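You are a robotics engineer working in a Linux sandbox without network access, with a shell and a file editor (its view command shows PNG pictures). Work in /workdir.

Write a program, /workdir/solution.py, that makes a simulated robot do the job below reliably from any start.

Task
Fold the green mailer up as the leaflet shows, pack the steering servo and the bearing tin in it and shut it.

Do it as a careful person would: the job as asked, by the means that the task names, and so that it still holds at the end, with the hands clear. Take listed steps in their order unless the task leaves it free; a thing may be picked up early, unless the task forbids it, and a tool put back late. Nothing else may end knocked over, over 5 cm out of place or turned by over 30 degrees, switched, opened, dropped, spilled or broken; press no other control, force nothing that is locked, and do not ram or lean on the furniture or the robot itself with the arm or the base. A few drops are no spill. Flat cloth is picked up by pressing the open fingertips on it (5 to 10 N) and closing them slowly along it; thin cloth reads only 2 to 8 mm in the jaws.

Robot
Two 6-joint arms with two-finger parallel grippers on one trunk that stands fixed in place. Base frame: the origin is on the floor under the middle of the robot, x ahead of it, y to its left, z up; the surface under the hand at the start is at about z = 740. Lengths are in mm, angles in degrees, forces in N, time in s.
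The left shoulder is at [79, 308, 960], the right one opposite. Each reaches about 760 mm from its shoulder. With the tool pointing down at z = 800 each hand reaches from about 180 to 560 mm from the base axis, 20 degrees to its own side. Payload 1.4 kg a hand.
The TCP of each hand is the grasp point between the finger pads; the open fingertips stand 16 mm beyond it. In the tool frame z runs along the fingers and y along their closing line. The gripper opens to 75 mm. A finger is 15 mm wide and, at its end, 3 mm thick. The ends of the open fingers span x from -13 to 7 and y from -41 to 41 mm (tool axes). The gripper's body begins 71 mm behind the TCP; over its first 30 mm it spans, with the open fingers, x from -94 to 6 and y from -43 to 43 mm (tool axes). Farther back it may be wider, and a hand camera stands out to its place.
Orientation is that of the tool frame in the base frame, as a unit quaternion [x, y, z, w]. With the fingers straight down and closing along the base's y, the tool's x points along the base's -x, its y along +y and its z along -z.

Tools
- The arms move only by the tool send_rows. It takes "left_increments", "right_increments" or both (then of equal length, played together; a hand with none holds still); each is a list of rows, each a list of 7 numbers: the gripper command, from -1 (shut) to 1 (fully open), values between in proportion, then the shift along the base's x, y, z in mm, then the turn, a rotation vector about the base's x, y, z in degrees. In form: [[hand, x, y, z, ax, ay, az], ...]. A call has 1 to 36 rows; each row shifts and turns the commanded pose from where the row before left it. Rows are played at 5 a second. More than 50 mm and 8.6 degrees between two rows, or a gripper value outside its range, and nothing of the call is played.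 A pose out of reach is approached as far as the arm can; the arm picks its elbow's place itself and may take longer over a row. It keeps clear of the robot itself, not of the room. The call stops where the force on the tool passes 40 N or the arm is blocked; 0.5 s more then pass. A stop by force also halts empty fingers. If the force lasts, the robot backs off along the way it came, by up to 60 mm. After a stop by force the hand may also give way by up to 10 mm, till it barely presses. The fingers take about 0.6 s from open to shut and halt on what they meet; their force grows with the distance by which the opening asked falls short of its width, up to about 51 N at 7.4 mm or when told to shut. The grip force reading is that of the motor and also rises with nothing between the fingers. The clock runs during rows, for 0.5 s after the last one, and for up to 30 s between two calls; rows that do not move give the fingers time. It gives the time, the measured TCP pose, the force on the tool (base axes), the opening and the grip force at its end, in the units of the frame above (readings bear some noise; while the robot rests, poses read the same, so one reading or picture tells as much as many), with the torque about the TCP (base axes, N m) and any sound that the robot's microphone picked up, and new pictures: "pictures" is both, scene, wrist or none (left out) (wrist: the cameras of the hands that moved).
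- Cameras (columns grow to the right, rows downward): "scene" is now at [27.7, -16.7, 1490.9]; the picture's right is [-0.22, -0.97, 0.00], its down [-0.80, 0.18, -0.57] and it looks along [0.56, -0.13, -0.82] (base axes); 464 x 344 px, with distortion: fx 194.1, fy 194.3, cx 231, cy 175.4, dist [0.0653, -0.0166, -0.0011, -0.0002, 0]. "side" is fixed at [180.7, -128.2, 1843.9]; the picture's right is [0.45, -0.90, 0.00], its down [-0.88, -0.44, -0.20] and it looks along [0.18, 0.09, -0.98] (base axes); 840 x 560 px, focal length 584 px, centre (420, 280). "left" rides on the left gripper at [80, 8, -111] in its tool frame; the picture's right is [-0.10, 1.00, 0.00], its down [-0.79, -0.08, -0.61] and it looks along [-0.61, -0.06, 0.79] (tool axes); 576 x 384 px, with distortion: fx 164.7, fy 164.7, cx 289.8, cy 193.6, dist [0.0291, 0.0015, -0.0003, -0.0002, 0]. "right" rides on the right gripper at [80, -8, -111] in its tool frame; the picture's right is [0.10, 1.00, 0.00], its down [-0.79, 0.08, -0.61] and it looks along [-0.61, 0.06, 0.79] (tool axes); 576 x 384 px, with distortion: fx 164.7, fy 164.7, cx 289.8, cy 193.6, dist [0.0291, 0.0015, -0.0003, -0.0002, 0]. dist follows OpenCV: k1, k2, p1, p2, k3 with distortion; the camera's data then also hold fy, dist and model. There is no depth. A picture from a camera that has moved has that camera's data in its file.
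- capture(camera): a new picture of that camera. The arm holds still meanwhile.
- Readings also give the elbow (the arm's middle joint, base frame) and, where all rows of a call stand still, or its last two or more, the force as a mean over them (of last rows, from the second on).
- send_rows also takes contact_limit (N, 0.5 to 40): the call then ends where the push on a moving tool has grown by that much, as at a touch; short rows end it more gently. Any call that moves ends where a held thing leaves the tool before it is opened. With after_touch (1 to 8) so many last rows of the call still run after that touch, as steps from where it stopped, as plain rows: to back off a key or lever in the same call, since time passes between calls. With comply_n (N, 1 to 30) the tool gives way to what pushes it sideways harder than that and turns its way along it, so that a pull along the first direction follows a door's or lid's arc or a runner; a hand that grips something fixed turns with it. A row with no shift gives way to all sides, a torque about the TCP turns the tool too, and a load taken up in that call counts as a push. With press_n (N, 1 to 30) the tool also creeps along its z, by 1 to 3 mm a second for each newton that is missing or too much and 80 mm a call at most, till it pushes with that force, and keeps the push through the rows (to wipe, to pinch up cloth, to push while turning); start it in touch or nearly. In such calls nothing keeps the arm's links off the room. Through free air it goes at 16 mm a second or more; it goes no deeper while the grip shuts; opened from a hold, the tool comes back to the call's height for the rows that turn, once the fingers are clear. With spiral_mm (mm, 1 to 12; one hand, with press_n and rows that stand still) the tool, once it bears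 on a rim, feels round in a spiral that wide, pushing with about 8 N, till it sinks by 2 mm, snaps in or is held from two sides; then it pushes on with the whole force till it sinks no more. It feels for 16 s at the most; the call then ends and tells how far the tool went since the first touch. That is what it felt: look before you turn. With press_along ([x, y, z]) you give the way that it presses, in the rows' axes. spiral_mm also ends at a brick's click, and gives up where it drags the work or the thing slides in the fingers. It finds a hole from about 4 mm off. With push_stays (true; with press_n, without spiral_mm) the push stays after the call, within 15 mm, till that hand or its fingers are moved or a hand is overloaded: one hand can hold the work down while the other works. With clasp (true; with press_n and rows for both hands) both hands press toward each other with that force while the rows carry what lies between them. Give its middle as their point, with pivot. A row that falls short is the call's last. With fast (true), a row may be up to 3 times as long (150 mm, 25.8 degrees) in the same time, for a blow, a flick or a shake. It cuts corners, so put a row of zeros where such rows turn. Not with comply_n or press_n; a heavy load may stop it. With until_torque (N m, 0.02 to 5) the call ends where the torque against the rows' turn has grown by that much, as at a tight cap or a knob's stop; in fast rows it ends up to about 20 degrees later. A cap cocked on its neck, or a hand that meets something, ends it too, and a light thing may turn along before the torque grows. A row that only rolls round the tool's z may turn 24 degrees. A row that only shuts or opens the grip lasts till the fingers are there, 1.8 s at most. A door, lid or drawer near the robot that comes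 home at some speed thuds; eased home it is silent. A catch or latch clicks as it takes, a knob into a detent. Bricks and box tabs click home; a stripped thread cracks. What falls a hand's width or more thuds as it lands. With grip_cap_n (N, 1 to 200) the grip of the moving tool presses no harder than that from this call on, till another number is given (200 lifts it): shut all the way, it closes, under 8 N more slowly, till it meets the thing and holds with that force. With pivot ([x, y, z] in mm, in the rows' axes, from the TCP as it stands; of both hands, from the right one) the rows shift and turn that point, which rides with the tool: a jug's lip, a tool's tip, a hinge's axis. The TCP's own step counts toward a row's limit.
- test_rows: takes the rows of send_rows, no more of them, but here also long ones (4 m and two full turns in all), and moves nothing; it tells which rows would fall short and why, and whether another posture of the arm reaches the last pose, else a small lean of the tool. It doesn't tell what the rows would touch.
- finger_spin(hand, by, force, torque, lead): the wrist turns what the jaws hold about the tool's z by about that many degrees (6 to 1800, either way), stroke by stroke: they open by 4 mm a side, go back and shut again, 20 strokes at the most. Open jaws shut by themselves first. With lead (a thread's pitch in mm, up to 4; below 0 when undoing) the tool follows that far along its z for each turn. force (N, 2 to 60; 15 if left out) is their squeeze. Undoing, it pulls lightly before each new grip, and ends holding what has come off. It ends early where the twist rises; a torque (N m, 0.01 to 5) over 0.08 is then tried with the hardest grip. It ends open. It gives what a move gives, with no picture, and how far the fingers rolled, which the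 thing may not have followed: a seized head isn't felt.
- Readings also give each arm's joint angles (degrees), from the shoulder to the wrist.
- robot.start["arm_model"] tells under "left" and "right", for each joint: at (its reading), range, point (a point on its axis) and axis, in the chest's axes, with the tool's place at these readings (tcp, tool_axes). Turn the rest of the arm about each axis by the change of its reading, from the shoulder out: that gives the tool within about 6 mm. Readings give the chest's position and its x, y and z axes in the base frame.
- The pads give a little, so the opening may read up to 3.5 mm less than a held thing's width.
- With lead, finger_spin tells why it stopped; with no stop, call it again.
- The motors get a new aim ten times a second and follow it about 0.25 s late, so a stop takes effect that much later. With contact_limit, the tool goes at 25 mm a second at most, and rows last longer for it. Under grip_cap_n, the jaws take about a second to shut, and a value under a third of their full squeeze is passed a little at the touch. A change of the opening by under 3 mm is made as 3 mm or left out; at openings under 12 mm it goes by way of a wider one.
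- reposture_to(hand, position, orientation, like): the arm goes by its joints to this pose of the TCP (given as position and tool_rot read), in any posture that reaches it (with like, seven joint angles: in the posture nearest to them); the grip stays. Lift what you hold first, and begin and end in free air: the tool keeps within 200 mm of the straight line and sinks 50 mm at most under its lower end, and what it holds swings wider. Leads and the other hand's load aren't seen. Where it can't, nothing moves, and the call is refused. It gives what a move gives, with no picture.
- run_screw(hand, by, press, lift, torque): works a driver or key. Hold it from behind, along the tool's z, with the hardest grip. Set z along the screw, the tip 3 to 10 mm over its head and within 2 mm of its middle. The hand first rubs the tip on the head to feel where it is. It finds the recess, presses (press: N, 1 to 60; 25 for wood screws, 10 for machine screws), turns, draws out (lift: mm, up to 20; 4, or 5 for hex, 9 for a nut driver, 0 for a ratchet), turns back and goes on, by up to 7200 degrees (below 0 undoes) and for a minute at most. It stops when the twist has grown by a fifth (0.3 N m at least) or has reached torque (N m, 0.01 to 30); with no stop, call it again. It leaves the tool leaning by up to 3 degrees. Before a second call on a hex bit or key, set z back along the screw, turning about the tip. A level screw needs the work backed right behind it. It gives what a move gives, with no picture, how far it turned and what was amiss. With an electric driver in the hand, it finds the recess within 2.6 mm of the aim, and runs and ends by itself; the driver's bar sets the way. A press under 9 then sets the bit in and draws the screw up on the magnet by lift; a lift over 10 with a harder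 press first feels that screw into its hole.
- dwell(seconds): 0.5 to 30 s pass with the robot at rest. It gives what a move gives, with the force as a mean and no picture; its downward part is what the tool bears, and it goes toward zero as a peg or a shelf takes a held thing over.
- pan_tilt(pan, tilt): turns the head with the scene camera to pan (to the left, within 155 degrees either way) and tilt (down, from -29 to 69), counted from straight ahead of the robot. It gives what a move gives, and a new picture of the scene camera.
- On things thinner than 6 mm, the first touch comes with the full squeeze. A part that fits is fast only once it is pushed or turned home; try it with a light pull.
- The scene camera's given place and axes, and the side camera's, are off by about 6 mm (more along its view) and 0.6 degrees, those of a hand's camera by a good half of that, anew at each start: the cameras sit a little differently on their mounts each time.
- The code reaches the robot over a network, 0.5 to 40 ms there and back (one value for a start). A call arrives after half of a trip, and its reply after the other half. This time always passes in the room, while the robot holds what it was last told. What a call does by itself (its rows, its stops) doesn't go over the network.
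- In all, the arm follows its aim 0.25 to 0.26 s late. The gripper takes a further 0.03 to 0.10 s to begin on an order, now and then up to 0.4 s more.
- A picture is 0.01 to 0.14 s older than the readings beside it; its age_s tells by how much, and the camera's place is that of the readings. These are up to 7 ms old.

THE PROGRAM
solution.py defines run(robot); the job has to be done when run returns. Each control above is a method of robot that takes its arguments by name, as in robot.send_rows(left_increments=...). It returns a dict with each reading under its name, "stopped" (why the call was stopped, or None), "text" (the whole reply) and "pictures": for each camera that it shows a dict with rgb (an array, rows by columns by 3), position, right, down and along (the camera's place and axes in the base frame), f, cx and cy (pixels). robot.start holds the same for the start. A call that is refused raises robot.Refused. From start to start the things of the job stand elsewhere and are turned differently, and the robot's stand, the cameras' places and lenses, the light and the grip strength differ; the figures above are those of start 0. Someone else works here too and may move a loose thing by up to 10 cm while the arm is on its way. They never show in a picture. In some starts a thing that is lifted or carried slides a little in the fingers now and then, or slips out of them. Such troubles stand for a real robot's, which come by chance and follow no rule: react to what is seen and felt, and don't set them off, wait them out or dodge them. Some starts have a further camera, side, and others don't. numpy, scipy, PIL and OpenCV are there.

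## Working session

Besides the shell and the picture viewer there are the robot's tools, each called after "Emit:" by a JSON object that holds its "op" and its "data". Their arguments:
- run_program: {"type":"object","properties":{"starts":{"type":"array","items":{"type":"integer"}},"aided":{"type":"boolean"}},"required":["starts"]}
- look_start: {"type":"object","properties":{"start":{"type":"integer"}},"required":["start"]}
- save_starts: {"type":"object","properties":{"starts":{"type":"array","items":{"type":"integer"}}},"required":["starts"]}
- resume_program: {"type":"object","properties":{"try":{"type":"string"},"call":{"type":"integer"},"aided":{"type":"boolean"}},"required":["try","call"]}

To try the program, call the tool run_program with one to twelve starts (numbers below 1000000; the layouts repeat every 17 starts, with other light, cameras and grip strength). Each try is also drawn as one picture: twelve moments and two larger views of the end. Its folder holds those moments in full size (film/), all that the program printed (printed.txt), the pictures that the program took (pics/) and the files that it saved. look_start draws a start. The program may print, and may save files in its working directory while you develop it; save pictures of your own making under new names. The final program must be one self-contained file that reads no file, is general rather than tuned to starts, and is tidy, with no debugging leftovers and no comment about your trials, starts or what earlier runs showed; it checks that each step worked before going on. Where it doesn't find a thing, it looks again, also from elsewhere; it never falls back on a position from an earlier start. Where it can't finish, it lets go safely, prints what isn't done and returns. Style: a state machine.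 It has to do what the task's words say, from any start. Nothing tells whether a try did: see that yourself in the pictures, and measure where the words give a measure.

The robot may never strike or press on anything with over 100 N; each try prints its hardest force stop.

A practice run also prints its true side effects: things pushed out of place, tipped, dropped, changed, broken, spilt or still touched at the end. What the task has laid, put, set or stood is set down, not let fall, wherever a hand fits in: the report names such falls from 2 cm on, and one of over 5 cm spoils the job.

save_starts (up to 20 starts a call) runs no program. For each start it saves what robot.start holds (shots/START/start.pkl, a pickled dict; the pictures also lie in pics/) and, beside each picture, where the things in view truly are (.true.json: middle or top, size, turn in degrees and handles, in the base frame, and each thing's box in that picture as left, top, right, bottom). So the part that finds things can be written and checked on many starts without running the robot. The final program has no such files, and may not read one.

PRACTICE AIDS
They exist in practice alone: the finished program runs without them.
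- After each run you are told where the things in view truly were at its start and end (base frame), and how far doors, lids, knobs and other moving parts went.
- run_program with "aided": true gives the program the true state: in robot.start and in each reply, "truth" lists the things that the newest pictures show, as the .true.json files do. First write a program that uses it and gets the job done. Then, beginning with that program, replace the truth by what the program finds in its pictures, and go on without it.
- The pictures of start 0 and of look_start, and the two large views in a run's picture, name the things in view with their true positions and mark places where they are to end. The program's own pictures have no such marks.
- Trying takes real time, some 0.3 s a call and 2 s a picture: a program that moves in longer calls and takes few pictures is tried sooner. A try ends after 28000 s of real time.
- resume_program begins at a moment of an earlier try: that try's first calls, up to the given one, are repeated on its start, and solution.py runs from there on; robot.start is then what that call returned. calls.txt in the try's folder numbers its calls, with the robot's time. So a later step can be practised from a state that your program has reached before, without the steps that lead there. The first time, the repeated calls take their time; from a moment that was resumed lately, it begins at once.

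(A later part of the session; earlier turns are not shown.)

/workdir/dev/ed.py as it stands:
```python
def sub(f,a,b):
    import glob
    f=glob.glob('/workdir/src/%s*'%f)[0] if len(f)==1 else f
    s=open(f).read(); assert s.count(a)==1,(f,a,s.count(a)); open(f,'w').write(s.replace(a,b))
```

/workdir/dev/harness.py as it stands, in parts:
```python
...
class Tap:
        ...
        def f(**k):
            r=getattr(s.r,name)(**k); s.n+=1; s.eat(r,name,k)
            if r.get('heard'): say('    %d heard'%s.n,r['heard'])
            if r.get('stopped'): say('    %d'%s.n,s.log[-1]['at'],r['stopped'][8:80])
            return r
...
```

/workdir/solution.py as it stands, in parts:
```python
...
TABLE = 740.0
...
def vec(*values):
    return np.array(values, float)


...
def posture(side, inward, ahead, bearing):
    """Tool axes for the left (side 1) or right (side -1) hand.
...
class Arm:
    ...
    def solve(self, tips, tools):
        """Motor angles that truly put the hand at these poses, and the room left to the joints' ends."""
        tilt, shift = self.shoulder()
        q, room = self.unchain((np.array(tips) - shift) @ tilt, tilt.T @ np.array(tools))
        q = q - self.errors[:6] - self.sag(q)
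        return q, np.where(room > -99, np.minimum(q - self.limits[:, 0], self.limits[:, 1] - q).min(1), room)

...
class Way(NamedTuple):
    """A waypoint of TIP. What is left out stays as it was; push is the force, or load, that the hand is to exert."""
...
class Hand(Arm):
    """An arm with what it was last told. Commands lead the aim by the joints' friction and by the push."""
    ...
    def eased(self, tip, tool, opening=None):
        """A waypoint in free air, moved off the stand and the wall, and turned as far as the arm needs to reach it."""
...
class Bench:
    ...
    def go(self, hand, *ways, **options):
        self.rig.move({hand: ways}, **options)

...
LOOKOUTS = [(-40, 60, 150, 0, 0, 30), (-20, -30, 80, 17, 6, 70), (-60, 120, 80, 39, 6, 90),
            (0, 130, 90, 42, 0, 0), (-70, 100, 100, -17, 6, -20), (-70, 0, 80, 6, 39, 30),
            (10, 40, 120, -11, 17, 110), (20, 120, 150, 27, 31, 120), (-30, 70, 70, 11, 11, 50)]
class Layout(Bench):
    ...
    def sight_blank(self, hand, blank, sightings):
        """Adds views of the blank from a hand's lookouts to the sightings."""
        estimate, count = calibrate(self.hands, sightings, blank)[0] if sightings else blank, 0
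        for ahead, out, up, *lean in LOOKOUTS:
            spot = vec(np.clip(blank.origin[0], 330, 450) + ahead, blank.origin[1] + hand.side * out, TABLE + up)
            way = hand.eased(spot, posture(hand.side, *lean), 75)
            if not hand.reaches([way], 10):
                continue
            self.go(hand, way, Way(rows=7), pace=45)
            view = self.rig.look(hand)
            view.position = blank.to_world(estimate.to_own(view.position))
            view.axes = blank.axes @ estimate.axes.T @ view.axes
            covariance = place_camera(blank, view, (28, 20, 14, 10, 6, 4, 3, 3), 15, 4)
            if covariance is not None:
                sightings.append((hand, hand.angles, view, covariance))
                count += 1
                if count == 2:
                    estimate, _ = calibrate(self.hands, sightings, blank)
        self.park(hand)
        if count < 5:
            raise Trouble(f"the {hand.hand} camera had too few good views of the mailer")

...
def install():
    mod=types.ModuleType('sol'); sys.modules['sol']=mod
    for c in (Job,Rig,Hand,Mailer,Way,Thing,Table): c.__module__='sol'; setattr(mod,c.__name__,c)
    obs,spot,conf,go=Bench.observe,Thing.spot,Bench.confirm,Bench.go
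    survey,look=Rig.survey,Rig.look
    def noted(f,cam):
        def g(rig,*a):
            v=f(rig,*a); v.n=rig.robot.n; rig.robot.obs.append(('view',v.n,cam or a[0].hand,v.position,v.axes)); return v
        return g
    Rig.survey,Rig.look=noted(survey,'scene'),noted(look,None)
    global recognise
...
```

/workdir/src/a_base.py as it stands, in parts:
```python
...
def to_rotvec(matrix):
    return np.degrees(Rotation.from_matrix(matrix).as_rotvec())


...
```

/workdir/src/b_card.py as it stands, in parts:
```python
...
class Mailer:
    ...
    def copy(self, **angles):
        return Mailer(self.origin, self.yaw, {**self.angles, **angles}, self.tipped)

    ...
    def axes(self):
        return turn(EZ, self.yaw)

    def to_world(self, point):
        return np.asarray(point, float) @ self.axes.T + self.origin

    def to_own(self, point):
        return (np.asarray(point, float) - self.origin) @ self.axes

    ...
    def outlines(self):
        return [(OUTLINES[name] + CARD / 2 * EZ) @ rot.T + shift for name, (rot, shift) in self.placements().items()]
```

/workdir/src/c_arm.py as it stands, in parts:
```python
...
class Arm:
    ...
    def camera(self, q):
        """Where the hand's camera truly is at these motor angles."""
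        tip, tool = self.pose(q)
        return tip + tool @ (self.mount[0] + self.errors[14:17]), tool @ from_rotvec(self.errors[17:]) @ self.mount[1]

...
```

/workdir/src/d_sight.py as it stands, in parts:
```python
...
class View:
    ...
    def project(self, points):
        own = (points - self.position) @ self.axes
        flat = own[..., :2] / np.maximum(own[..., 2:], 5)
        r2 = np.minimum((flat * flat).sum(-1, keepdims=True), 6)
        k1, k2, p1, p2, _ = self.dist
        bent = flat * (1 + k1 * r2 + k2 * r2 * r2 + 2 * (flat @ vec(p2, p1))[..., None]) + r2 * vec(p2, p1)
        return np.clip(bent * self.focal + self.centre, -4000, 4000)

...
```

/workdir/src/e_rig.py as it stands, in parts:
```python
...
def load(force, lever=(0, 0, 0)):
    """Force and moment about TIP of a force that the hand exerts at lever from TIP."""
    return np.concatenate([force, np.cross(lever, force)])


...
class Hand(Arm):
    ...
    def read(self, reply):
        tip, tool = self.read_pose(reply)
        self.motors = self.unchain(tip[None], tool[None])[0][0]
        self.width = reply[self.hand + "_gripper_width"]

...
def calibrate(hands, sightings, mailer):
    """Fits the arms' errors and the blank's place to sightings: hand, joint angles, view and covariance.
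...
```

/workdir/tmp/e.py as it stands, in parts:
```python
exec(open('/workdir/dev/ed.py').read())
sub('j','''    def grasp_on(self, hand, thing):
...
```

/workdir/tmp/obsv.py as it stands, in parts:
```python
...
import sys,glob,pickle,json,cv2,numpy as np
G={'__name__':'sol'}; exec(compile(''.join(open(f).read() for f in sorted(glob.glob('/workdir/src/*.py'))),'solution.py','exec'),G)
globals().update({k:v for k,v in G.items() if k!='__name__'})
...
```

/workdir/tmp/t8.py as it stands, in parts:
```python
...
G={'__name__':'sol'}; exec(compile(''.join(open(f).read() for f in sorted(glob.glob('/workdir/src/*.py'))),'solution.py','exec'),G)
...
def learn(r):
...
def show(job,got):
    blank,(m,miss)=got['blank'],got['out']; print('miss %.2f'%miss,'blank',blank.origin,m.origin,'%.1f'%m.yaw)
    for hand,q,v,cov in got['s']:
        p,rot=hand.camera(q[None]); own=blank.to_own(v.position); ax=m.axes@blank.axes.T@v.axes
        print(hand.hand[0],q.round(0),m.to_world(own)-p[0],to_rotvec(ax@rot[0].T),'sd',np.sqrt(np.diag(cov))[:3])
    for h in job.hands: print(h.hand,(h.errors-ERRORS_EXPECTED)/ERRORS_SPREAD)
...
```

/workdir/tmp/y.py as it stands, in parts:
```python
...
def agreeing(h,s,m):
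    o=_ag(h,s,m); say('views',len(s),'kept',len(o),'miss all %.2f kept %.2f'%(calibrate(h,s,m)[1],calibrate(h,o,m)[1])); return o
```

Emit:
{"op": "run_program", "data": {"starts": [4006,4014,3002,4002], "aided": true}}

```text
start 4006: the program ran to its end; ended at 84 s after 40 calls; force stops 0; side effects: none; picture: runs/111_start4006/film.png
truly, at the start (base frame, mm): green mailer middle [440.0, 125.0, 741.0], turned -70.0 degrees; steering servo middle [480.0, 342.0, 750.0], turned -82.0 degrees; green mailer inside top [443.0, 126.0, 743.0], turned -70.0 degrees; bearing tin middle [436.0, -275.0, 748.0], turned -84.0 degrees; green mailer left inner wall middle [377.0, 300.0, 741.0], turned to 0.0 degrees (shut 90.0, open 0.0); green mailer left wall top middle [388.0, 269.0, 741.0], turned to 0.0 degrees (shut 90.0, open 0.0); green mailer left outer wall middle [399.0, 238.0, 741.0], turned to -0.0 degrees (shut 90.0, open 0.0); green mailer left front ear middle [325.0, 202.0, 741.0], turned to -0.0 degrees (shut 90.0, open 0.0); green mailer left back ear middle [479.0, 257.0, 741.0], turned to 0.0 degrees (shut 90.0, open 0.0)
truly, at the end (base frame, mm): green mailer middle [440.0, 125.0, 741.0], turned -70.0 degrees; steering servo middle [480.0, 342.0, 750.0], turned -82.0 degrees; green mailer inside top [443.0, 126.0, 743.0], turned -70.0 degrees; bearing tin middle [436.0, -275.0, 748.0], turned -84.0 degrees; green mailer left inner wall middle [377.0, 300.0, 741.0], turned to 0.0 degrees (shut 90.0, open 0.0); green mailer left wall top middle [388.0, 269.0, 741.0], turned to 0.0 degrees (shut 90.0, open 0.0); green mailer left front ear middle [325.0, 202.0, 741.0], turned to -0.0 degrees (shut 90.0, open 0.0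); green mailer left outer wall middle [399.0, 238.0, 741.0], turned to -0.0 degrees (shut 90.0, open 0.0); green mailer left back ear middle [479.0, 257.0, 741.0], turned to 0.0 degrees (shut 90.0, open 0.0); green mailer front wall middle [361.0, 97.0, 741.0], turned to 0.0 degrees (shut 90.0, open 0.0); green mailer left lid wing middle [562.0, 276.0, 741.0], turned to 0.0 degrees (shut 90.0, open 0.0)
truly, parts that move: green mailer left inner wall turns from 90 (shut) to 0 (open) degrees: 0 at the start, 0 to 0 on the way, 0 at the end; green mailer left wall top turns from 90 (shut) to 0 (open) degrees: 0 at the start, 0 to 0 on the way, 0 at the end; green mailer left outer wall turns from 90 (shut) to 0 (open) degrees: -0 at the start, -0 to -0 on the way, -0 at the end; green mailer left front ear turns from 90 (shut) to 0 (open) degrees: -0 at the start, -0 to -0 on the way, -0 at the end; green mailer left back ear turns from 90 (shut) to 0 (open) degrees: 0 at the start, 0 to 0 on the way, 0 at the end; green mailer left lid wing turns from 90 (shut) to 0 (open) degrees: 0 at the start, 0 to 0 on the way, 0 at the end; green mailer front wall turns from 90 (shut) to 0 (open) degrees: 0 at the start, 0 to 0 on the way, 0 at the end; green mailer back wall turns from 90 (shut) to 0 (open) degrees: -0 at the start, -0 to -0 on the way, -0 at the end
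40 END inspect

start 4014: the program ran to its end; ended at 84 s after 40 calls; force stops 0; side effects: none; picture: runs/111_start4014/film.png
truly, at the start (base frame, mm): green mailer middle [443.0, 142.0, 741.0], turned -102.0 degrees; steering servo middle [431.0, 402.0, 750.0], turned -120.0 degrees; green mailer inside top [447.0, 141.0, 743.0], turned -102.0 degrees; bearing tin middle [463.0, -229.0, 748.0], turned -66.0 degrees; green mailer right front ear middle [340.0, 50.0, 741.0], turned to -0.0 degrees (shut 90.0, open 0.0); green mailer right inner wall middle [405.0, -40.0, 741.0], turned to 0.0 degrees (shut 90.0, open 0.0); green mailer right wall top middle [411.0, -8.0, 741.0], turned to 0.0 degrees (shut 90.0, open 0.0); green mailer right outer wall middle [418.0, 24.0, 741.0], turned to -0.0 degrees (shut 90.0, open 0.0); green mailer front wall middle [361.0, 159.0, 741.0], turned to 0.0 degrees (shut 90.0, open 0.0); green mailer right back ear middle [500.0, 16.0, 741.0], turned to 0.0 degrees (shut 90.0, open 0.0); green mailer left front ear middle [385.0, 268.0, 741.0], turned to -0.0 degrees (shut 90.0, open 0.0); green mailer left inner wall middle [481.0, 324.0, 741.0], turned to 0.0 degrees (shut 90.0, open 0.0); green mailer back wall middle [525.0, 125.0, 741.0], turned to -0.0 degrees (shut 90.0, open 0.0); green mailer left wall top middle [474.0, 292.0, 741.0], turned to 0.0 degrees (shut 90.0, open 0.0); green mailer right lid wing middle [584.0, 9.0, 741.0], turned to 0.0 degrees (shut 90.0, open 0.0); green mailer left outer wall middle [467.0, 260.0, 741.0], turned to -0.0 degrees (shut 90.0, open 0.0)
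truly, at the end (base frame, mm): green mailer middle [443.0, 142.0, 741.0], turned -102.0 degrees; steering servo middle [431.0, 402.0, 750.0], turned -120.0 degrees; green mailer inside top [447.0, 141.0, 743.0], turned -102.0 degrees; bearing tin middle [463.0, -229.0, 748.0], turned -66.0 degrees; green mailer left front ear middle [385.0, 268.0, 741.0], turned to -0.0 degrees (shut 90.0, open 0.0); green mailer left inner wall middle [481.0, 324.0, 741.0], turned to 0.0 degrees (shut 90.0, open 0.0); green mailer left wall top middle [474.0, 292.0, 741.0], turned to 0.0 degrees (shut 90.0, open 0.0); green mailer left outer wall middle [467.0, 260.0, 741.0], turned to -0.0 degrees (shut 90.0, open 0.0); green mailer front wall middle [361.0, 159.0, 741.0], turned to 0.0 degrees (shut 90.0, open 0.0); green mailer left back ear middle [546.0, 234.0, 741.0], turned to 0.0 degrees (shut 90.0, open 0.0)
truly, parts that move: green mailer right front ear turns from 90 (shut) to 0 (open) degrees: -0 at the start, -0 to -0 on the way, -0 at the end; green mailer right inner wall turns from 90 (shut) to 0 (open) degrees: 0 at the start, 0 to 0 on the way, 0 at the end; green mailer right wall top turns from 90 (shut) to 0 (open) degrees: 0 at the start, 0 to 0 on the way, 0 at the end; green mailer right outer wall turns from 90 (shut) to 0 (open) degrees: -0 at the start, -0 to -0 on the way, -0 at the end; green mailer front wall turns from 90 (shut) to 0 (open) degrees: 0 at the start, 0 to 0 on the way, 0 at the end; green mailer right back ear turns from 90 (shut) to 0 (open) degrees: 0 at the start, 0 to 0 on the way, 0 at the end; green mailer left front ear turns from 90 (shut) to 0 (open) degrees: -0 at the start, -0 to -0 on the way, -0 at the end; green mailer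 left inner wall turns from 90 (shut) to 0 (open) degrees: 0 at the start, 0 to 0 on the way, 0 at the end
40 END inspect

start 3002: the program ran to its end; ended at 84 s after 40 calls; force stops 0; side effects: none; picture: runs/111_start3002/film.png
truly, at the start (base frame, mm): green mailer middle [473.0, -131.0, 741.0], turned -64.0 degrees; steering servo middle [536.0, 174.0, 750.0], turned -95.0 degrees; green mailer inside top [477.0, -129.0, 743.0], turned -64.0 degrees; bearing tin middle [562.0, -459.0, 748.0], turned -107.0 degrees; green mailer right front ear middle [449.0, -267.0, 741.0], turned to -0.0 degrees (shut 90.0, open 0.0)
truly, at the end (base frame, mm): green mailer middle [473.0, -131.0, 741.0], turned -64.0 degrees; steering servo middle [536.0, 174.0, 750.0], turned -95.0 degrees; green mailer inside top [477.0, -129.0, 743.0], turned -64.0 degrees; bearing tin middle [562.0, -459.0, 748.0], turned -107.0 degrees; green mailer right front ear middle [449.0, -267.0, 741.0], turned to -0.0 degrees (shut 90.0, open 0.0); green mailer front wall middle [399.0, -168.0, 741.0], turned to 0.0 degrees (shut 90.0, open 0.0); green mailer right inner wall middle [555.0, -297.0, 741.0], turned to 0.0 degrees (shut 90.0, open 0.0); green mailer right wall top middle [541.0, -268.0, 741.0], turned to 0.0 degrees (shut 90.0, open 0.0); green mailer right outer wall middle [527.0, -239.0, 741.0], turned to -0.0 degrees (shut 90.0, open 0.0); green mailer left front ear middle [351.0, -67.0, 741.0], turned to -0.0 degrees (shut 90.0, open 0.0)
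truly, parts that move: green mailer right front ear turns from 90 (shut) to 0 (open) degrees: -0 at the start, -0 to -0 on the way, -0 at the end; green mailer front wall turns from 90 (shut) to 0 (open) degrees: 0 at the start, 0 to 0 on the way, 0 at the end; green mailer right wall top turns from 90 (shut) to 0 (open) degrees: 0 at the start, 0 to 0 on the way, 0 at the end; green mailer right inner wall turns from 90 (shut) to 0 (open) degrees: 0 at the start, 0 to 0 on the way, 0 at the end; green mailer right outer wall turns from 90 (shut) to 0 (open) degrees: -0 at the start, -0 to -0 on the way, -0 at the end; green mailer left front ear turns from 90 (shut) to 0 (open) degrees: -0 at the start, -0 to -0 on the way, -0 at the end; green mailer left outer wall turns from 90 (shut) to 0 (open) degrees: -0 at the start, -0 to -0 on the way, -0 at the end; green mailer left wall top turns from 90 (shut) to 0 (open) degrees: 0 at the start, 0 to 0 on the way, 0 at the end
40 END inspect

start 4002: the program ran to its end; ended at 84 s after 40 calls; force stops 0; side effects: none; picture: runs/111_start4002/film.png
truly, at the start (base frame, mm): green mailer middle [460.0, 140.0, 741.0], turned -36.0 degrees; steering servo middle [474.0, 420.0, 750.0], turned -112.0 degrees; green mailer inside top [463.0, 143.0, 743.0], turned -36.0 degrees; bearing tin middle [490.0, -228.0, 748.0], turned -78.0 degrees; green mailer front wall middle [412.0, 72.0, 741.0], turned to 0.0 degrees (shut 90.0, open 0.0); green mailer right front ear middle [503.0, 8.0, 741.0], turned to -0.0 degrees (shut 90.0, open 0.0); green mailer left front ear middle [322.0, 138.0, 741.0], turned to -0.0 degrees (shut 90.0, open 0.0); green mailer right outer wall middle [558.0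, 69.0, 741.0], turned to -0.0 degrees (shut 90.0, open 0.0); green mailer left outer wall middle [362.0, 210.0, 741.0], turned to -0.0 degrees (shut 90.0, open 0.0); green mailer right wall top middle [585.0, 50.0, 741.0], turned to 0.0 degrees (shut 90.0, open 0.0); green mailer left wall top middle [336.0, 229.0, 741.0], turned to 0.0 degrees (shut 90.0, open 0.0); green mailer right inner wall middle [611.0, 31.0, 741.0], turned to 0.0 degrees (shut 90.0, open 0.0); green mailer left inner wall middle [309.0, 248.0, 741.0], turned to 0.0 degrees (shut 90.0, open 0.0); green mailer back wall middle [509.0, 208.0, 741.0], turned to -0.0 degrees (shut 90.0, open 0.0); green mailer right back ear middle [598.0, 142.0, 741.0], turned to 0.0 degrees (shut 90.0, open 0.0); green mailer left back ear middle [418.0, 271.0, 741.0], turned to 0.0 degrees (shut 90.0, open 0.0)
truly, at the end (base frame, mm): green mailer middle [460.0, 140.0, 741.0], turned -36.0 degrees; steering servo middle [474.0, 420.0, 750.0], turned -112.0 degrees; green mailer inside top [463.0, 143.0, 743.0], turned -36.0 degrees; bearing tin middle [490.0, -228.0, 748.0], turned -78.0 degrees; green mailer left inner wall middle [309.0, 248.0, 741.0], turned to 0.0 degrees (shut 90.0, open 0.0); green mailer left wall top middle [336.0, 229.0, 741.0], turned to 0.0 degrees (shut 90.0, open 0.0); green mailer left back ear middle [418.0, 271.0, 741.0], turned to 0.0 degrees (shut 90.0, open 0.0); green mailer left outer wall middle [362.0, 210.0, 741.0], turned to -0.0 degrees (shut 90.0, open 0.0); green mailer left lid wing middle [475.0, 333.0, 741.0], turned to 0.0 degrees (shut 90.0, open 0.0); green mailer left front ear middle [322.0, 138.0, 741.0], turned to -0.0 degrees (shut 90.0, open 0.0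); green mailer back wall middle [509.0, 208.0, 741.0], turned to -0.0 degrees (shut 90.0, open 0.0); green mailer lid middle [557.0, 274.0, 741.0], turned to -0.0 degrees (shut 90.0, open 0.0); green mailer tuck flap middle [602.0, 338.0, 741.0], turned to -0.0 degrees (shut 90.0, open 0.0)
truly, parts that move: green mailer front wall turns from 90 (shut) to 0 (open) degrees: 0 at the start, 0 to 0 on the way, 0 at the end; green mailer right front ear turns from 90 (shut) to 0 (open) degrees: -0 at the start, -0 to -0 on the way, -0 at the end; green mailer left front ear turns from 90 (shut) to 0 (open) degrees: -0 at the start, -0 to -0 on the way, -0 at the end; green mailer right outer wall turns from 90 (shut) to 0 (open) degrees: -0 at the start, -0 to -0 on the way, -0 at the end; green mailer left outer wall turns from 90 (shut) to 0 (open) degrees: -0 at the start, -0 to -0 on the way, -0 at the end; green mailer right wall top turns from 90 (shut) to 0 (open) degrees: 0 at the start, 0 to 0 on the way, 0 at the end; green mailer left wall top turns from 90 (shut) to 0 (open) degrees: 0 at the start, 0 to 0 on the way, 0 at the end; green mailer right inner wall turns from 90 (shut) to 0 (open) degrees: 0 at the start, 0 to 0 on the way, 0 at the end
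40 END inspect
```

```bash
cd /workdir && grep -H "views\|!!\|gauge" runs/111_*/log.txt; python3 tmp/t8.py 111.4006 111.4014 2>&1 | grep -v "^l " | cut -c1-130
```

```text
runs/111_start3002/log.txt:views 17 kept 17 miss all 0.91 kept 0.91
runs/111_start3002/log.txt:    gauge [-3.3 -1.2  0.4] -0.0
runs/111_start4002/log.txt:views 17 kept 17 miss all 0.64 kept 0.64
runs/111_start4002/log.txt:    gauge [4.6 3.1 0.1] 0.7
runs/111_start4006/log.txt:views 17 kept 17 miss all 0.74 kept 0.74
runs/111_start4006/log.txt:    gauge [-2.1  5.1  0. ] -0.0
runs/111_start4014/log.txt:views 17 kept 15 miss all 3.93 kept 0.74
runs/111_start4014/log.txt:    gauge [0.4 3.1 0.2] 0.3
miss 0.74 blank [436.3 125.2 740. ] [437.9 130.1 740. ] -70.0
r [46. 53. 43. 71. 90. 16.] [0.1 0.7 0.2] [-0.  0. -0.] sd [0.7 1.  0.6]
r [ 52.  74.  20.  65.  84. -17.] [ 0.8 -1.6  0.5] [-0.1 -0.   0.3] sd [0.6 0.8 0.4]
r [ 36.  27. 113.  14.  64. -48.] [-0.6 -0.6  0.4] [-0.1  0.  -0.1] sd [0.5 0.4 0.4]
r [22. 46. 83. 35. 53. 28.] [-0.6  0.9  0.5] [-0.1  0.  -0.1] sd [0.5 0.6 0.7]
r [ 48.  50.  61.  73. 107.  68.] [-0.7  0.5 -0.8] [ 0.1 -0.1 -0.1] sd [0.7 1.  0.7]
r [ 62.  50.  73.  35. 122.  24.] [ 0.6 -0.4  0. ] [ 0.1 -0.   0.1] sd [0.3 0.6 0.3]
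r [ 55.  70.  24.  75. 112. -57.] [-0.1  0.  -0.6] [ 0.1  0.1 -0. ] sd [0.7 0.9 0.6]
r [ 42.  24. 107.  15.  92. -79.] [0.3 0.4 0. ] [0.1 0.1 0.1] sd [0.6 0.6 0.8]
r [45. 53. 63. 52. 91. -5.] [0.4 0.2 0.2] [-0.  -0.1 -0.1] sd [0.4 0.5 0.4]
left [ 0.2 -0.5 -0.1  0.5  0.7  0.1 -0.4 -0.2  1.   0.3  0.3 -0.8 -0.2  0.1  0.7 -0.8 -1.2 -0.1 -1.5  0.2]
right [ 0.  -0.1 -0.4 -0.7 -0.4  0.3  0.2  0.9  1.6 -0.6 -0.5  0.7 -0.7 -1.2  0.6 -0.2 -1.3 -0.9 -2.2  0.1]
miss 0.74 blank [440.5 142.2 740. ] [443.4 145.1 740.2] -101.7
r [48. 52. 44. 66. 90. 18.] [-0.7  0.1 -0.3] [0.1 0.  0.1] sd [0.7 1.2 0.7]
r [24. 50. 76. 40. 54. 26.] [ 0.4 -0.1  0.1] [-0.1  0.  -0. ] sd [0.4 0.4 0.5]
r [ 48.  51.  58.  73. 107.  64.] [-0.7  0.1 -0.3] [-0. -0. -0.] sd [0.4 0.7 0.6]
r [ 62.  54.  62.  43. 122.  21.] [ 0.9  0.1 -0.2] [0.  0.  0.1] sd [0.4 0.9 0.6]
r [ 56.  63.  40.  61. 114. -59.] [ 0.1 -0.4 -0.5] [0.1 0.1 0.1] sd [0.5 0.6 0.4]
r [ 43.  28.  98.  20.  93. -82.] [-0.2 -0.4  0.4] [-0.   0.  -0.2] sd [0.6 0.6 0.5]
r [46. 60. 49. 61. 92. -8.] [-0.1 -0.   0.6] [-0.1 -0.1 -0.1] sd [0.4 0.5 0.5]
left [-0.9 -0.6  0.7  0.2 -0.6 -0.5 -0.6  0.4  0.9  0.4  0.2 -0.8  1.3 -1.6  0.6  0.9 -0.4 -0.1  0.2 -0.2]
right [-0.7 -0.3 -1.2 -0.9 -0.6  1.   0.2 -0.7  1.5 -0.9 -0.3  0.  -0.8  0.2 -0.1  1.7 -0.1 -0.5 -1.4 -0.3]
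```

```bash
cd /workdir && cat > tmp/t15.py <<'EOF'
import sys; runs=sys.argv[1:]; sys.argv=sys.argv[:1]
exec(open('/workdir/tmp/t8.py').read())
for r in runs:
    keep={}
    def ag(h,s,m): keep['all']=list(s); return agreeing(h,s,m)
    G['agreeing']=ag
    job,got=learn(r); kept=got['s']; got['s']=[s for s in keep['all'] if s[0].hand=='right' or not any(s is k for k in kept)]
    print(r,[i for i,s in enumerate(got['s']) if not any(s is k for k in kept)]); show(job,got)
    ims=[]
    for s in got['s'][:4]:
        v=s[2]; im=v.rgb.astype(np.uint8)[...,::-1].copy()
        for o in got['blank'].outlines(): cv2.polylines(im,[np.round(v.project(o)).astype(np.int32)],True,(0,0,255),1)
        ims.append(im)
    cv2.imwrite('tmp/cal_%s.png'%r,np.vstack([np.hstack(ims[:2]),np.hstack(ims[2:])]))
EOF
python3 tmp/t15.py 111.4014 2>&1 | cut -c1-130
```

```text
111.4014 [1, 2]
miss 0.74 blank [440.5 142.2 740. ] [443.4 145.1 740.2] -101.7
r [48. 52. 44. 66. 90. 18.] [-0.7  0.1 -0.3] [0.1 0.  0.1] sd [0.7 1.2 0.7]
r [ 52.  73.  23.  59.  84. -17.] [-1.  -4.   3.9] [ 0.1 -0.2  0.2] sd [1.3 1.  1.6]
r [ 37.  31. 107.  20.  65. -50.] [-16.5 -14.3 -10.6] [-2.2  2.6 -0.3] sd [0.3 0.4 0.4]
r [24. 50. 76. 40. 54. 26.] [ 0.4 -0.1  0.1] [-0.1  0.  -0. ] sd [0.4 0.4 0.5]
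r [ 48.  51.  58.  73. 107.  64.] [-0.7  0.1 -0.3] [-0. -0. -0.] sd [0.4 0.7 0.6]
r [ 62.  54.  62.  43. 122.  21.] [ 0.9  0.1 -0.2] [0.  0.  0.1] sd [0.4 0.9 0.6]
r [ 56.  63.  40.  61. 114. -59.] [ 0.1 -0.4 -0.5] [0.1 0.1 0.1] sd [0.5 0.6 0.4]
r [ 43.  28.  98.  20.  93. -82.] [-0.2 -0.4  0.4] [-0.   0.  -0.2] sd [0.6 0.6 0.5]
r [46. 60. 49. 61. 92. -8.] [-0.1 -0.   0.6] [-0.1 -0.1 -0.1] sd [0.4 0.5 0.5]
left [-0.9 -0.6  0.7  0.2 -0.6 -0.5 -0.6  0.4  0.9  0.4  0.2 -0.8  1.3 -1.6  0.6  0.9 -0.4 -0.1  0.2 -0.2]
right [-0.7 -0.3 -1.2 -0.9 -0.6  1.   0.2 -0.7  1.5 -0.9 -0.3  0.  -0.8  0.2 -0.1  1.7 -0.1 -0.5 -1.4 -0.3]
```

View /workdir/tmp/cal_111.4014.png

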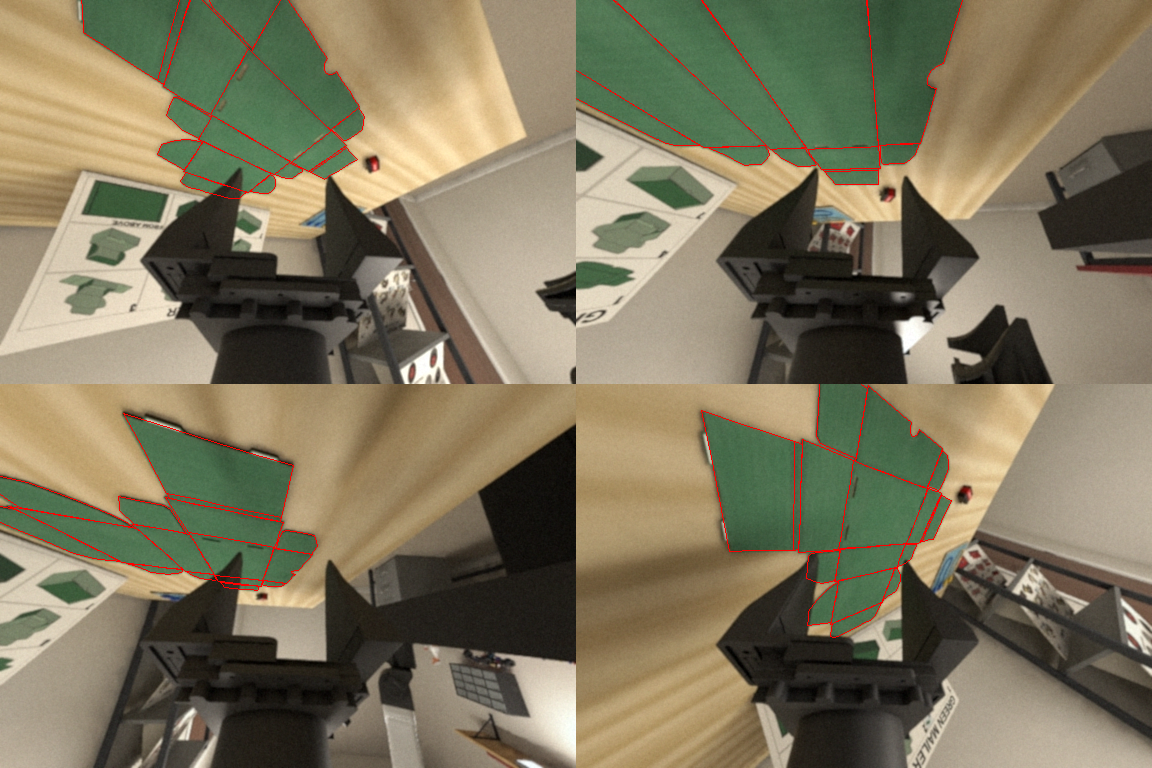

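```bash
cd /workdir && cat > tmp/t16.py <<'EOF'
import pickle,numpy as np,glob,json,sys
from scipy.spatial.transform import Rotation as R
np.set_printoptions(precision=1,suppress=True,linewidth=170)
for d in sys.argv[1:]:
  L=pickle.load(open(d+'/log.pkl','rb')); O=pickle.load(open(d+'/obs.pkl','rb'))
  C={o[1]:o for o in O if o[0]=='cmd' and o[2]=='right'}
  fs=sorted(glob.glob(d+'/pics/*.png'),key=lambda f:int(f.split('/')[-1].split('_')[0])); fs=[f for f in fs if '/000_' not in f]
  pic=dict(zip([l['n'] for l in L if l['name'] in('capture','pan_tilt')],fs)); print(d)
  for a,l in zip(L,L[1:]):
    if l['name']=='capture' and 'right' in pic[l['n']] and l['n']<40:
        r=a['r']; j=json.load(open(pic[l['n']][:-3]+'json')); rot=R.from_quat(r['right_tool_rot']).as_matrix()
        q=np.array(r['right_joint angles'])[[0,1,3,4,5,6]]
        print(l['n'],a['rows'],r['time'],l['r']['taken'] if l['n']==22 else '',j.get('age_s'),rot.T@(np.array(j['position'])-r['right_position']),q,q-C[a['n']][4],np.array(r['right_wrist_force']),[k for k in r if 'reach' in k])
EOF
python3 tmp/t16.py runs/111_start4014 runs/109_start4006
```

```text
runs/111_start4014
22 20 46.2  0.111 [  81.7   -7.9 -110.4] [47.8 52.  43.7 66.4 90.  17.6] [ 0.6 -1.  -0.5 -0.6 -0.2  0.2] [-2.3 -2.3 -0.1] []
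24 14 49.8  0.123 [  81.6   -7.2 -110.5] [ 52.5  73.2  22.9  59.5  84.2 -16.9] [-0.1 -0.2  0.5  0.2  1.   0.8] [ 3.3  3.2 -0.4] []
26 14 53.8  0.114 [  80.9   -7.3 -111. ] [ 37.1  31.  106.8  19.6  64.8 -49.8] [-0.   1.5  0.4  1.5  0.9  0.8] [ 0.   1.4 -2. ] []
28 22 58.9  0.126 [  81.    -8.5 -111. ] [23.8 50.  75.5 40.1 54.2 26.2] [ 0.2 -1.2  0.6 -0.   1.2 -0.6] [-5.4 -0.6 -0.3] []
30 15 62.6  0.116 [  81.3   -8.3 -110.4] [ 48.6  51.1  58.3  72.8 106.9  64.5] [-0.1 -1.5  1.3 -0.8 -0.8 -0.6] [-4.7 -5.4 -1.1] []
32 15 66.4  0.102 [  81.4   -7.7 -111. ] [ 62.7  54.6  62.4  42.6 122.   20.5] [ 0.  -1.  -1.4  1.4 -0.9  1. ] [-0.8  0.3  1.6] []
34 19 70.9  0.095 [  80.8   -6.9 -110.6] [ 55.4  62.7  40.2  61.5 114.3 -59.6] [ 0.3 -1.5  0.9 -0.2  0.8  1.1] [-5.6 -7.9 -1.4] []
36 12 74.1  0.106 [  80.    -6.7 -111.2] [ 42.8  28.3  98.6  19.8  92.8 -82.2] [-0.1  1.3 -0.6  0.4  0.6  0.5] [4.4 4.1 0.2] []
38 18 78.4  0.111 [  81.6   -7.3 -110.3] [46.1 59.9 49.  61.  91.6 -8.3] [ 0.2 -1.1  0.4 -0.2  0.8 -0.5] [-6.3 -4.9 -0.3] []
runs/109_start4006
22 15 36.6  0.023 [  80.6   -6.9 -110.4] [46.1 52.9 42.9 71.5 89.9 16.2] [-0.2 -1.5  1.6 -1.1 -0.5 -0.3] [-6.3 -6.3 -2.6] []
24 9 39.3  0.035 [  79.7   -7.6 -110.3] [ 51.6  74.3  17.5  66.8  83.8 -17.6] [-0.2 -2.2  2.4 -0.5  0.7  0.8] [0.4 1.  1. ] []
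26 9 42.2  0.034 [  79.9   -7.5 -109.9] [ 35.   30.4 109.6  17.9  65.  -47.2] [0.3 1.  1.8 0.6 1.1 1. ] [-0.1 -0.5 -2.3] []
28 17 46.4  0.028 [  81.1   -7.5 -109.9] [21.5 50.9 76.8 39.1 54.5 28.1] [ 0.2 -1.4  1.1 -0.6  1.  -0.6] [-6.  -1.2  0.8] []
30 11 49.3  0.02 [  81.2   -7.3 -110.5] [ 47.2  54.2  55.9  75.2 108.5  67.9] [-0.1 -1.2  0.9 -0.3 -0.8 -0.6] [-5.4 -7.1  0.1] []
32 11 52.2  0.022 [  80.2   -6.8 -110.7] [ 61.7  52.7  70.8  35.5 123.1  24.2] [-0.1  2.  -1.2  1.2 -0.7  0.9] [ 4.   6.6 -1.5] []
34 14 55.8  0.046 [  79.3   -7.4 -111.1] [ 54.1  75.1  17.8  77.4 114.1 -56.1] [ 0.3 -1.2  0.1 -0.8 -0.5  0.8] [-0.3 -0.1  0.8] []
36 9 58.3  0.05 [  79.2   -7.5 -110.4] [ 40.9  27.3 103.5  17.5  92.9 -78.8] [0.  1.  2.  0.6 0.8 0.6] [-0.4 -0.3 -1.9] []
38 13 61.6  0.043 [  80.3   -6.8 -110.4] [44.8 56.8 58.8 54.  92.3 -4.7] [ 0.4 -1.4  1.5 -0.8  0.6 -0.3] [-5.6 -5.5 -0.3] []
```

```bash
cd /workdir && cat > tmp/t17.py <<'EOF'
import sys; runs=sys.argv[1:]; sys.argv=sys.argv[:1]
exec(open('/workdir/tmp/t8.py').read())
import copy
for r in runs:
    keep={}
    def ag(h,s,m): keep['all']=list(s); return agreeing(h,s,m)
    G['agreeing']=ag
    job,got=learn(r); kept=got['s']; m=got['out'][0]; ims=[]
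    for s in keep['all']:
        if any(s is k for k in kept): continue
        v=s[2]; Z=3; im=cv2.resize(v.rgb.astype(np.uint8)[...,::-1],None,fx=Z,fy=Z,interpolation=cv2.INTER_CUBIC)
        for o in got['blank'].outlines(): cv2.polylines(im,[np.round((v.project(o)+.5)*Z).astype(np.int32)],True,(0,0,255),1)
        w=copy.copy(v); w.position,w.axes=[p[0] for p in s[0].camera(s[1][None])]
        for o in m.outlines(): cv2.polylines(im,[np.round((w.project(o)+.5)*Z).astype(np.int32)],True,(255,0,0),1)
        ims.append(im[:700,:1200])
    cv2.imwrite('tmp/cal_%s.png'%r,ims[-1])
EOF
python3 tmp/t17.py 111.4014 2>&1 | cut -c1-130
```

```text
(no output)
```

View /workdir/tmp/cal_111.4014.png

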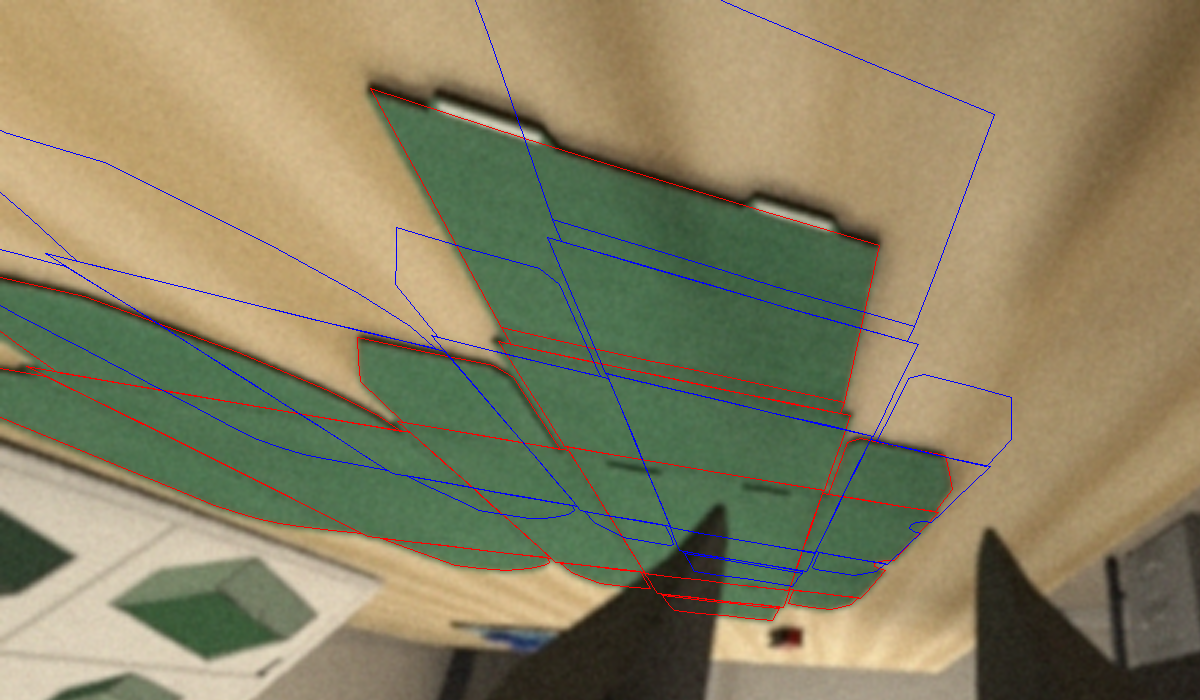

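```bash
cd /workdir && cat > tmp/t18.py <<'EOF'
import sys; runs=sys.argv[1:]; sys.argv=sys.argv[:1]
exec(open('/workdir/tmp/t8.py').read())
for r in runs:
    keep={}
    def ag(h,s,m):
        keep['all']=list(s); o=agreeing(h,s,m)
        if calibrate(h,o,m)[1]>1.5: o=[x for x in s if not(x[0].hand=='right' and x[1][3]<25)]
        return o
    G['agreeing']=ag
    job,got=learn(r); kept=got['s']; m,blank=got['out'][0],got['blank']; print(r,'miss %.2f'%got['out'][1])
    for s in keep['all']:
        if any(s is k for k in kept): continue
        hand,q,v,cov=s; P=m.to_world(blank.to_own(v.position)); A=m.axes@blank.axes.T@v.axes
        def f(d):
            p,rot=hand.camera((q+d)[None]); return np.r_[P-p[0],5*to_rotvec(A@rot[0].T)]
        x=least_squares(f,np.zeros(6)).x; print(hand.hand,q,'res',f(0*q),'dq',x)
EOF
python3 tmp/t18.py 111.4014 109.4006 109.4014 98.3002 2>&1 | cut -c1-150
```

```text
111.4014 miss 0.74
right [ 52.3  73.1  23.   59.5  84.2 -16.9] res [-1.  -4.   3.9  0.6 -0.9  1. ] dq [-0.1 -4.2  7.5 -3.4 -0.1 -0.3]
right [ 37.3  31.  106.9  19.6  64.8 -49.8] res [-16.5 -14.3 -10.6 -11.2  12.8  -1.4] dq [-0.2 -0.4  3.9  0.   0.3 -0. ]
the views of the mailer don't agree
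109.4006 miss 2.53
right [ 41.1  27.3 103.5  17.5  92.8 -78.7] res [ -3.2  -6.4  -0.6 -17.9  16.5  -1.7] dq [-0.3  0.4 -1.2  5.6  0.4 -0.3]
the views of the mailer don't agree
109.4014 miss 3.75
right [ 38.   26.5 111.7  11.   64.  -44.2] res [-34.2 -24.6 -15.1 -22.2  25.1  -0.6] dq [ 0.5 -1.7  6.8  1.5  0.5  0.3]
right [ 44.6  27.7  94.   19.5  91.2 -83.4] res [-27.5 -30.9 -44.1 -35.1  30.2  -2.9] dq [-0.2 -1.7 11.  -0.1  0.7 -0.2]
98.3002 miss 0.90
left [ 50.8  70.7  27.2  57.1  83.9 -17.8] res [-4.6  6.4 -5.7  8.1  5.4 -0.1] dq [-0.  -2.3  6.4 -2.1  0.2 -0.1]
```

```bash
cd /workdir && python3 - <<'EOF'
import pickle,glob,collections
S=collections.defaultdict(list)
for d in sorted(glob.glob('runs/109_*')+glob.glob('runs/107_*')+glob.glob('runs/096_*')):
    L=pickle.load(open(d+'/log.pkl','rb')); own={}
    for l in L:
        for h in('left','right'):
            q=l['r'].get(h+'_joint angles')
            if q and q[3]<42:
                k=[w for w in l['at'].split('>') if w not in('go_','settle','learn')]; k=k[0] if k else ''
                own[k]=min(own.get(k,99),q[3])
    for k,v in own.items(): S[k].append(round(v))
for k,v in S.items(): print(k,sorted(v))
EOF
```

```text
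sight_blank [17, 17, 18, 22, 27, 30, 32, 34, 35, 37, 38, 39, 40, 42]
spin [29, 32, 40, 42]
right_back [36, 37, 41]
make_side [37, 38, 40]
crack_front [20, 41, 42]
```

```bash
cd /workdir && python3 - <<'EOF'
exec(open('/workdir/dev/ed.py').read())
sub('g','self.go(hand, way, Way(rows=7), pace=45)','self.go(hand, way, Way(rows=4), pace=45)')
sub('g','''        for ahead, out, up, *lean in LOOKOUTS:
            spot = vec(np.clip(blank.origin[0], 330, 450) + ahead, blank.origin[1] + hand.side * out, TABLE + up)
''','''        x, y = np.clip(blank.origin[0], 330, 430), max(hand.side * blank.origin[1], -60)  # no arm is to be stretched
        for ahead, out, up, *lean in LOOKOUTS:
            spot = vec(x + ahead, hand.side * (y + out), TABLE + up)
''')
import glob,pickle,numpy as np
G={'__name__':'sol'}; exec(compile(''.join(open(f).read() for f in sorted(glob.glob('/workdir/src/*.py'))),'solution.py','exec'),G); globals().update({k:v for k,v in G.items() if k!='__name__'})
np.set_printoptions(precision=0,suppress=True,linewidth=170)
h=Hand('right',pickle.load(open('shots/4006/start.pkl','rb')))
for x,y in((450,-140),(430,-60),(430,-40),(420,-40),(430,0),(330,-60),(330,180),(430,180)):
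    ws=[h.eased(vec(x+a,-(y+o),TABLE+u),posture(-1,*l),75) for a,o,u,*l in LOOKOUTS]
    q,room=h.solve([w.tip for w in ws],[w.tool for w in ws]); print(x,y,q[:,2],room)
EOF
```

```text
450 -140 [ 41.  42. 108.  79.  53.  67.  32. 101.  56.] [20. 40. 61. 50. 14. 53. 23. 41. 36.]
430 -60 [ 52.  55. 123.  93.  72.  97.  44. 119.  87.] [13. 35. 52. 48. 17. 59. 14. 35. 50.]
430 -40 [ 49.  63. 125.  93.  78. 103.  55. 122.  91.] [ 8. 39. 50. 47. 20. 59. 20. 33. 51.]
420 -40 [ 54.  66. 127.  97.  81. 103.  59. 124.  94.] [10. 41. 48. 47. 21. 59. 21. 33. 53.]
430 0 [ 63.  75. 127.  94.  88. 113.  71. 127.  99.] [14. 44. 48. 46. 25. 61. 28. 28. 54.]
330 -60 [ 77.  84. 145. 123.  83.  97.  73. 136. 108.] [19. 49. 30. 49. 20. 59. 23. 39. 58.]
330 180 [117. 131. 144. 111. 123. 146. 131. 149. 140.] [30. 44. 15. 32. 44. 29. 42. 10. 35.]
430 180 [ 92. 106. 120.  80. 114. 146. 111. 131. 117.] [24. 52. 10. 22. 42. 29. 32. 12. 58.]
```

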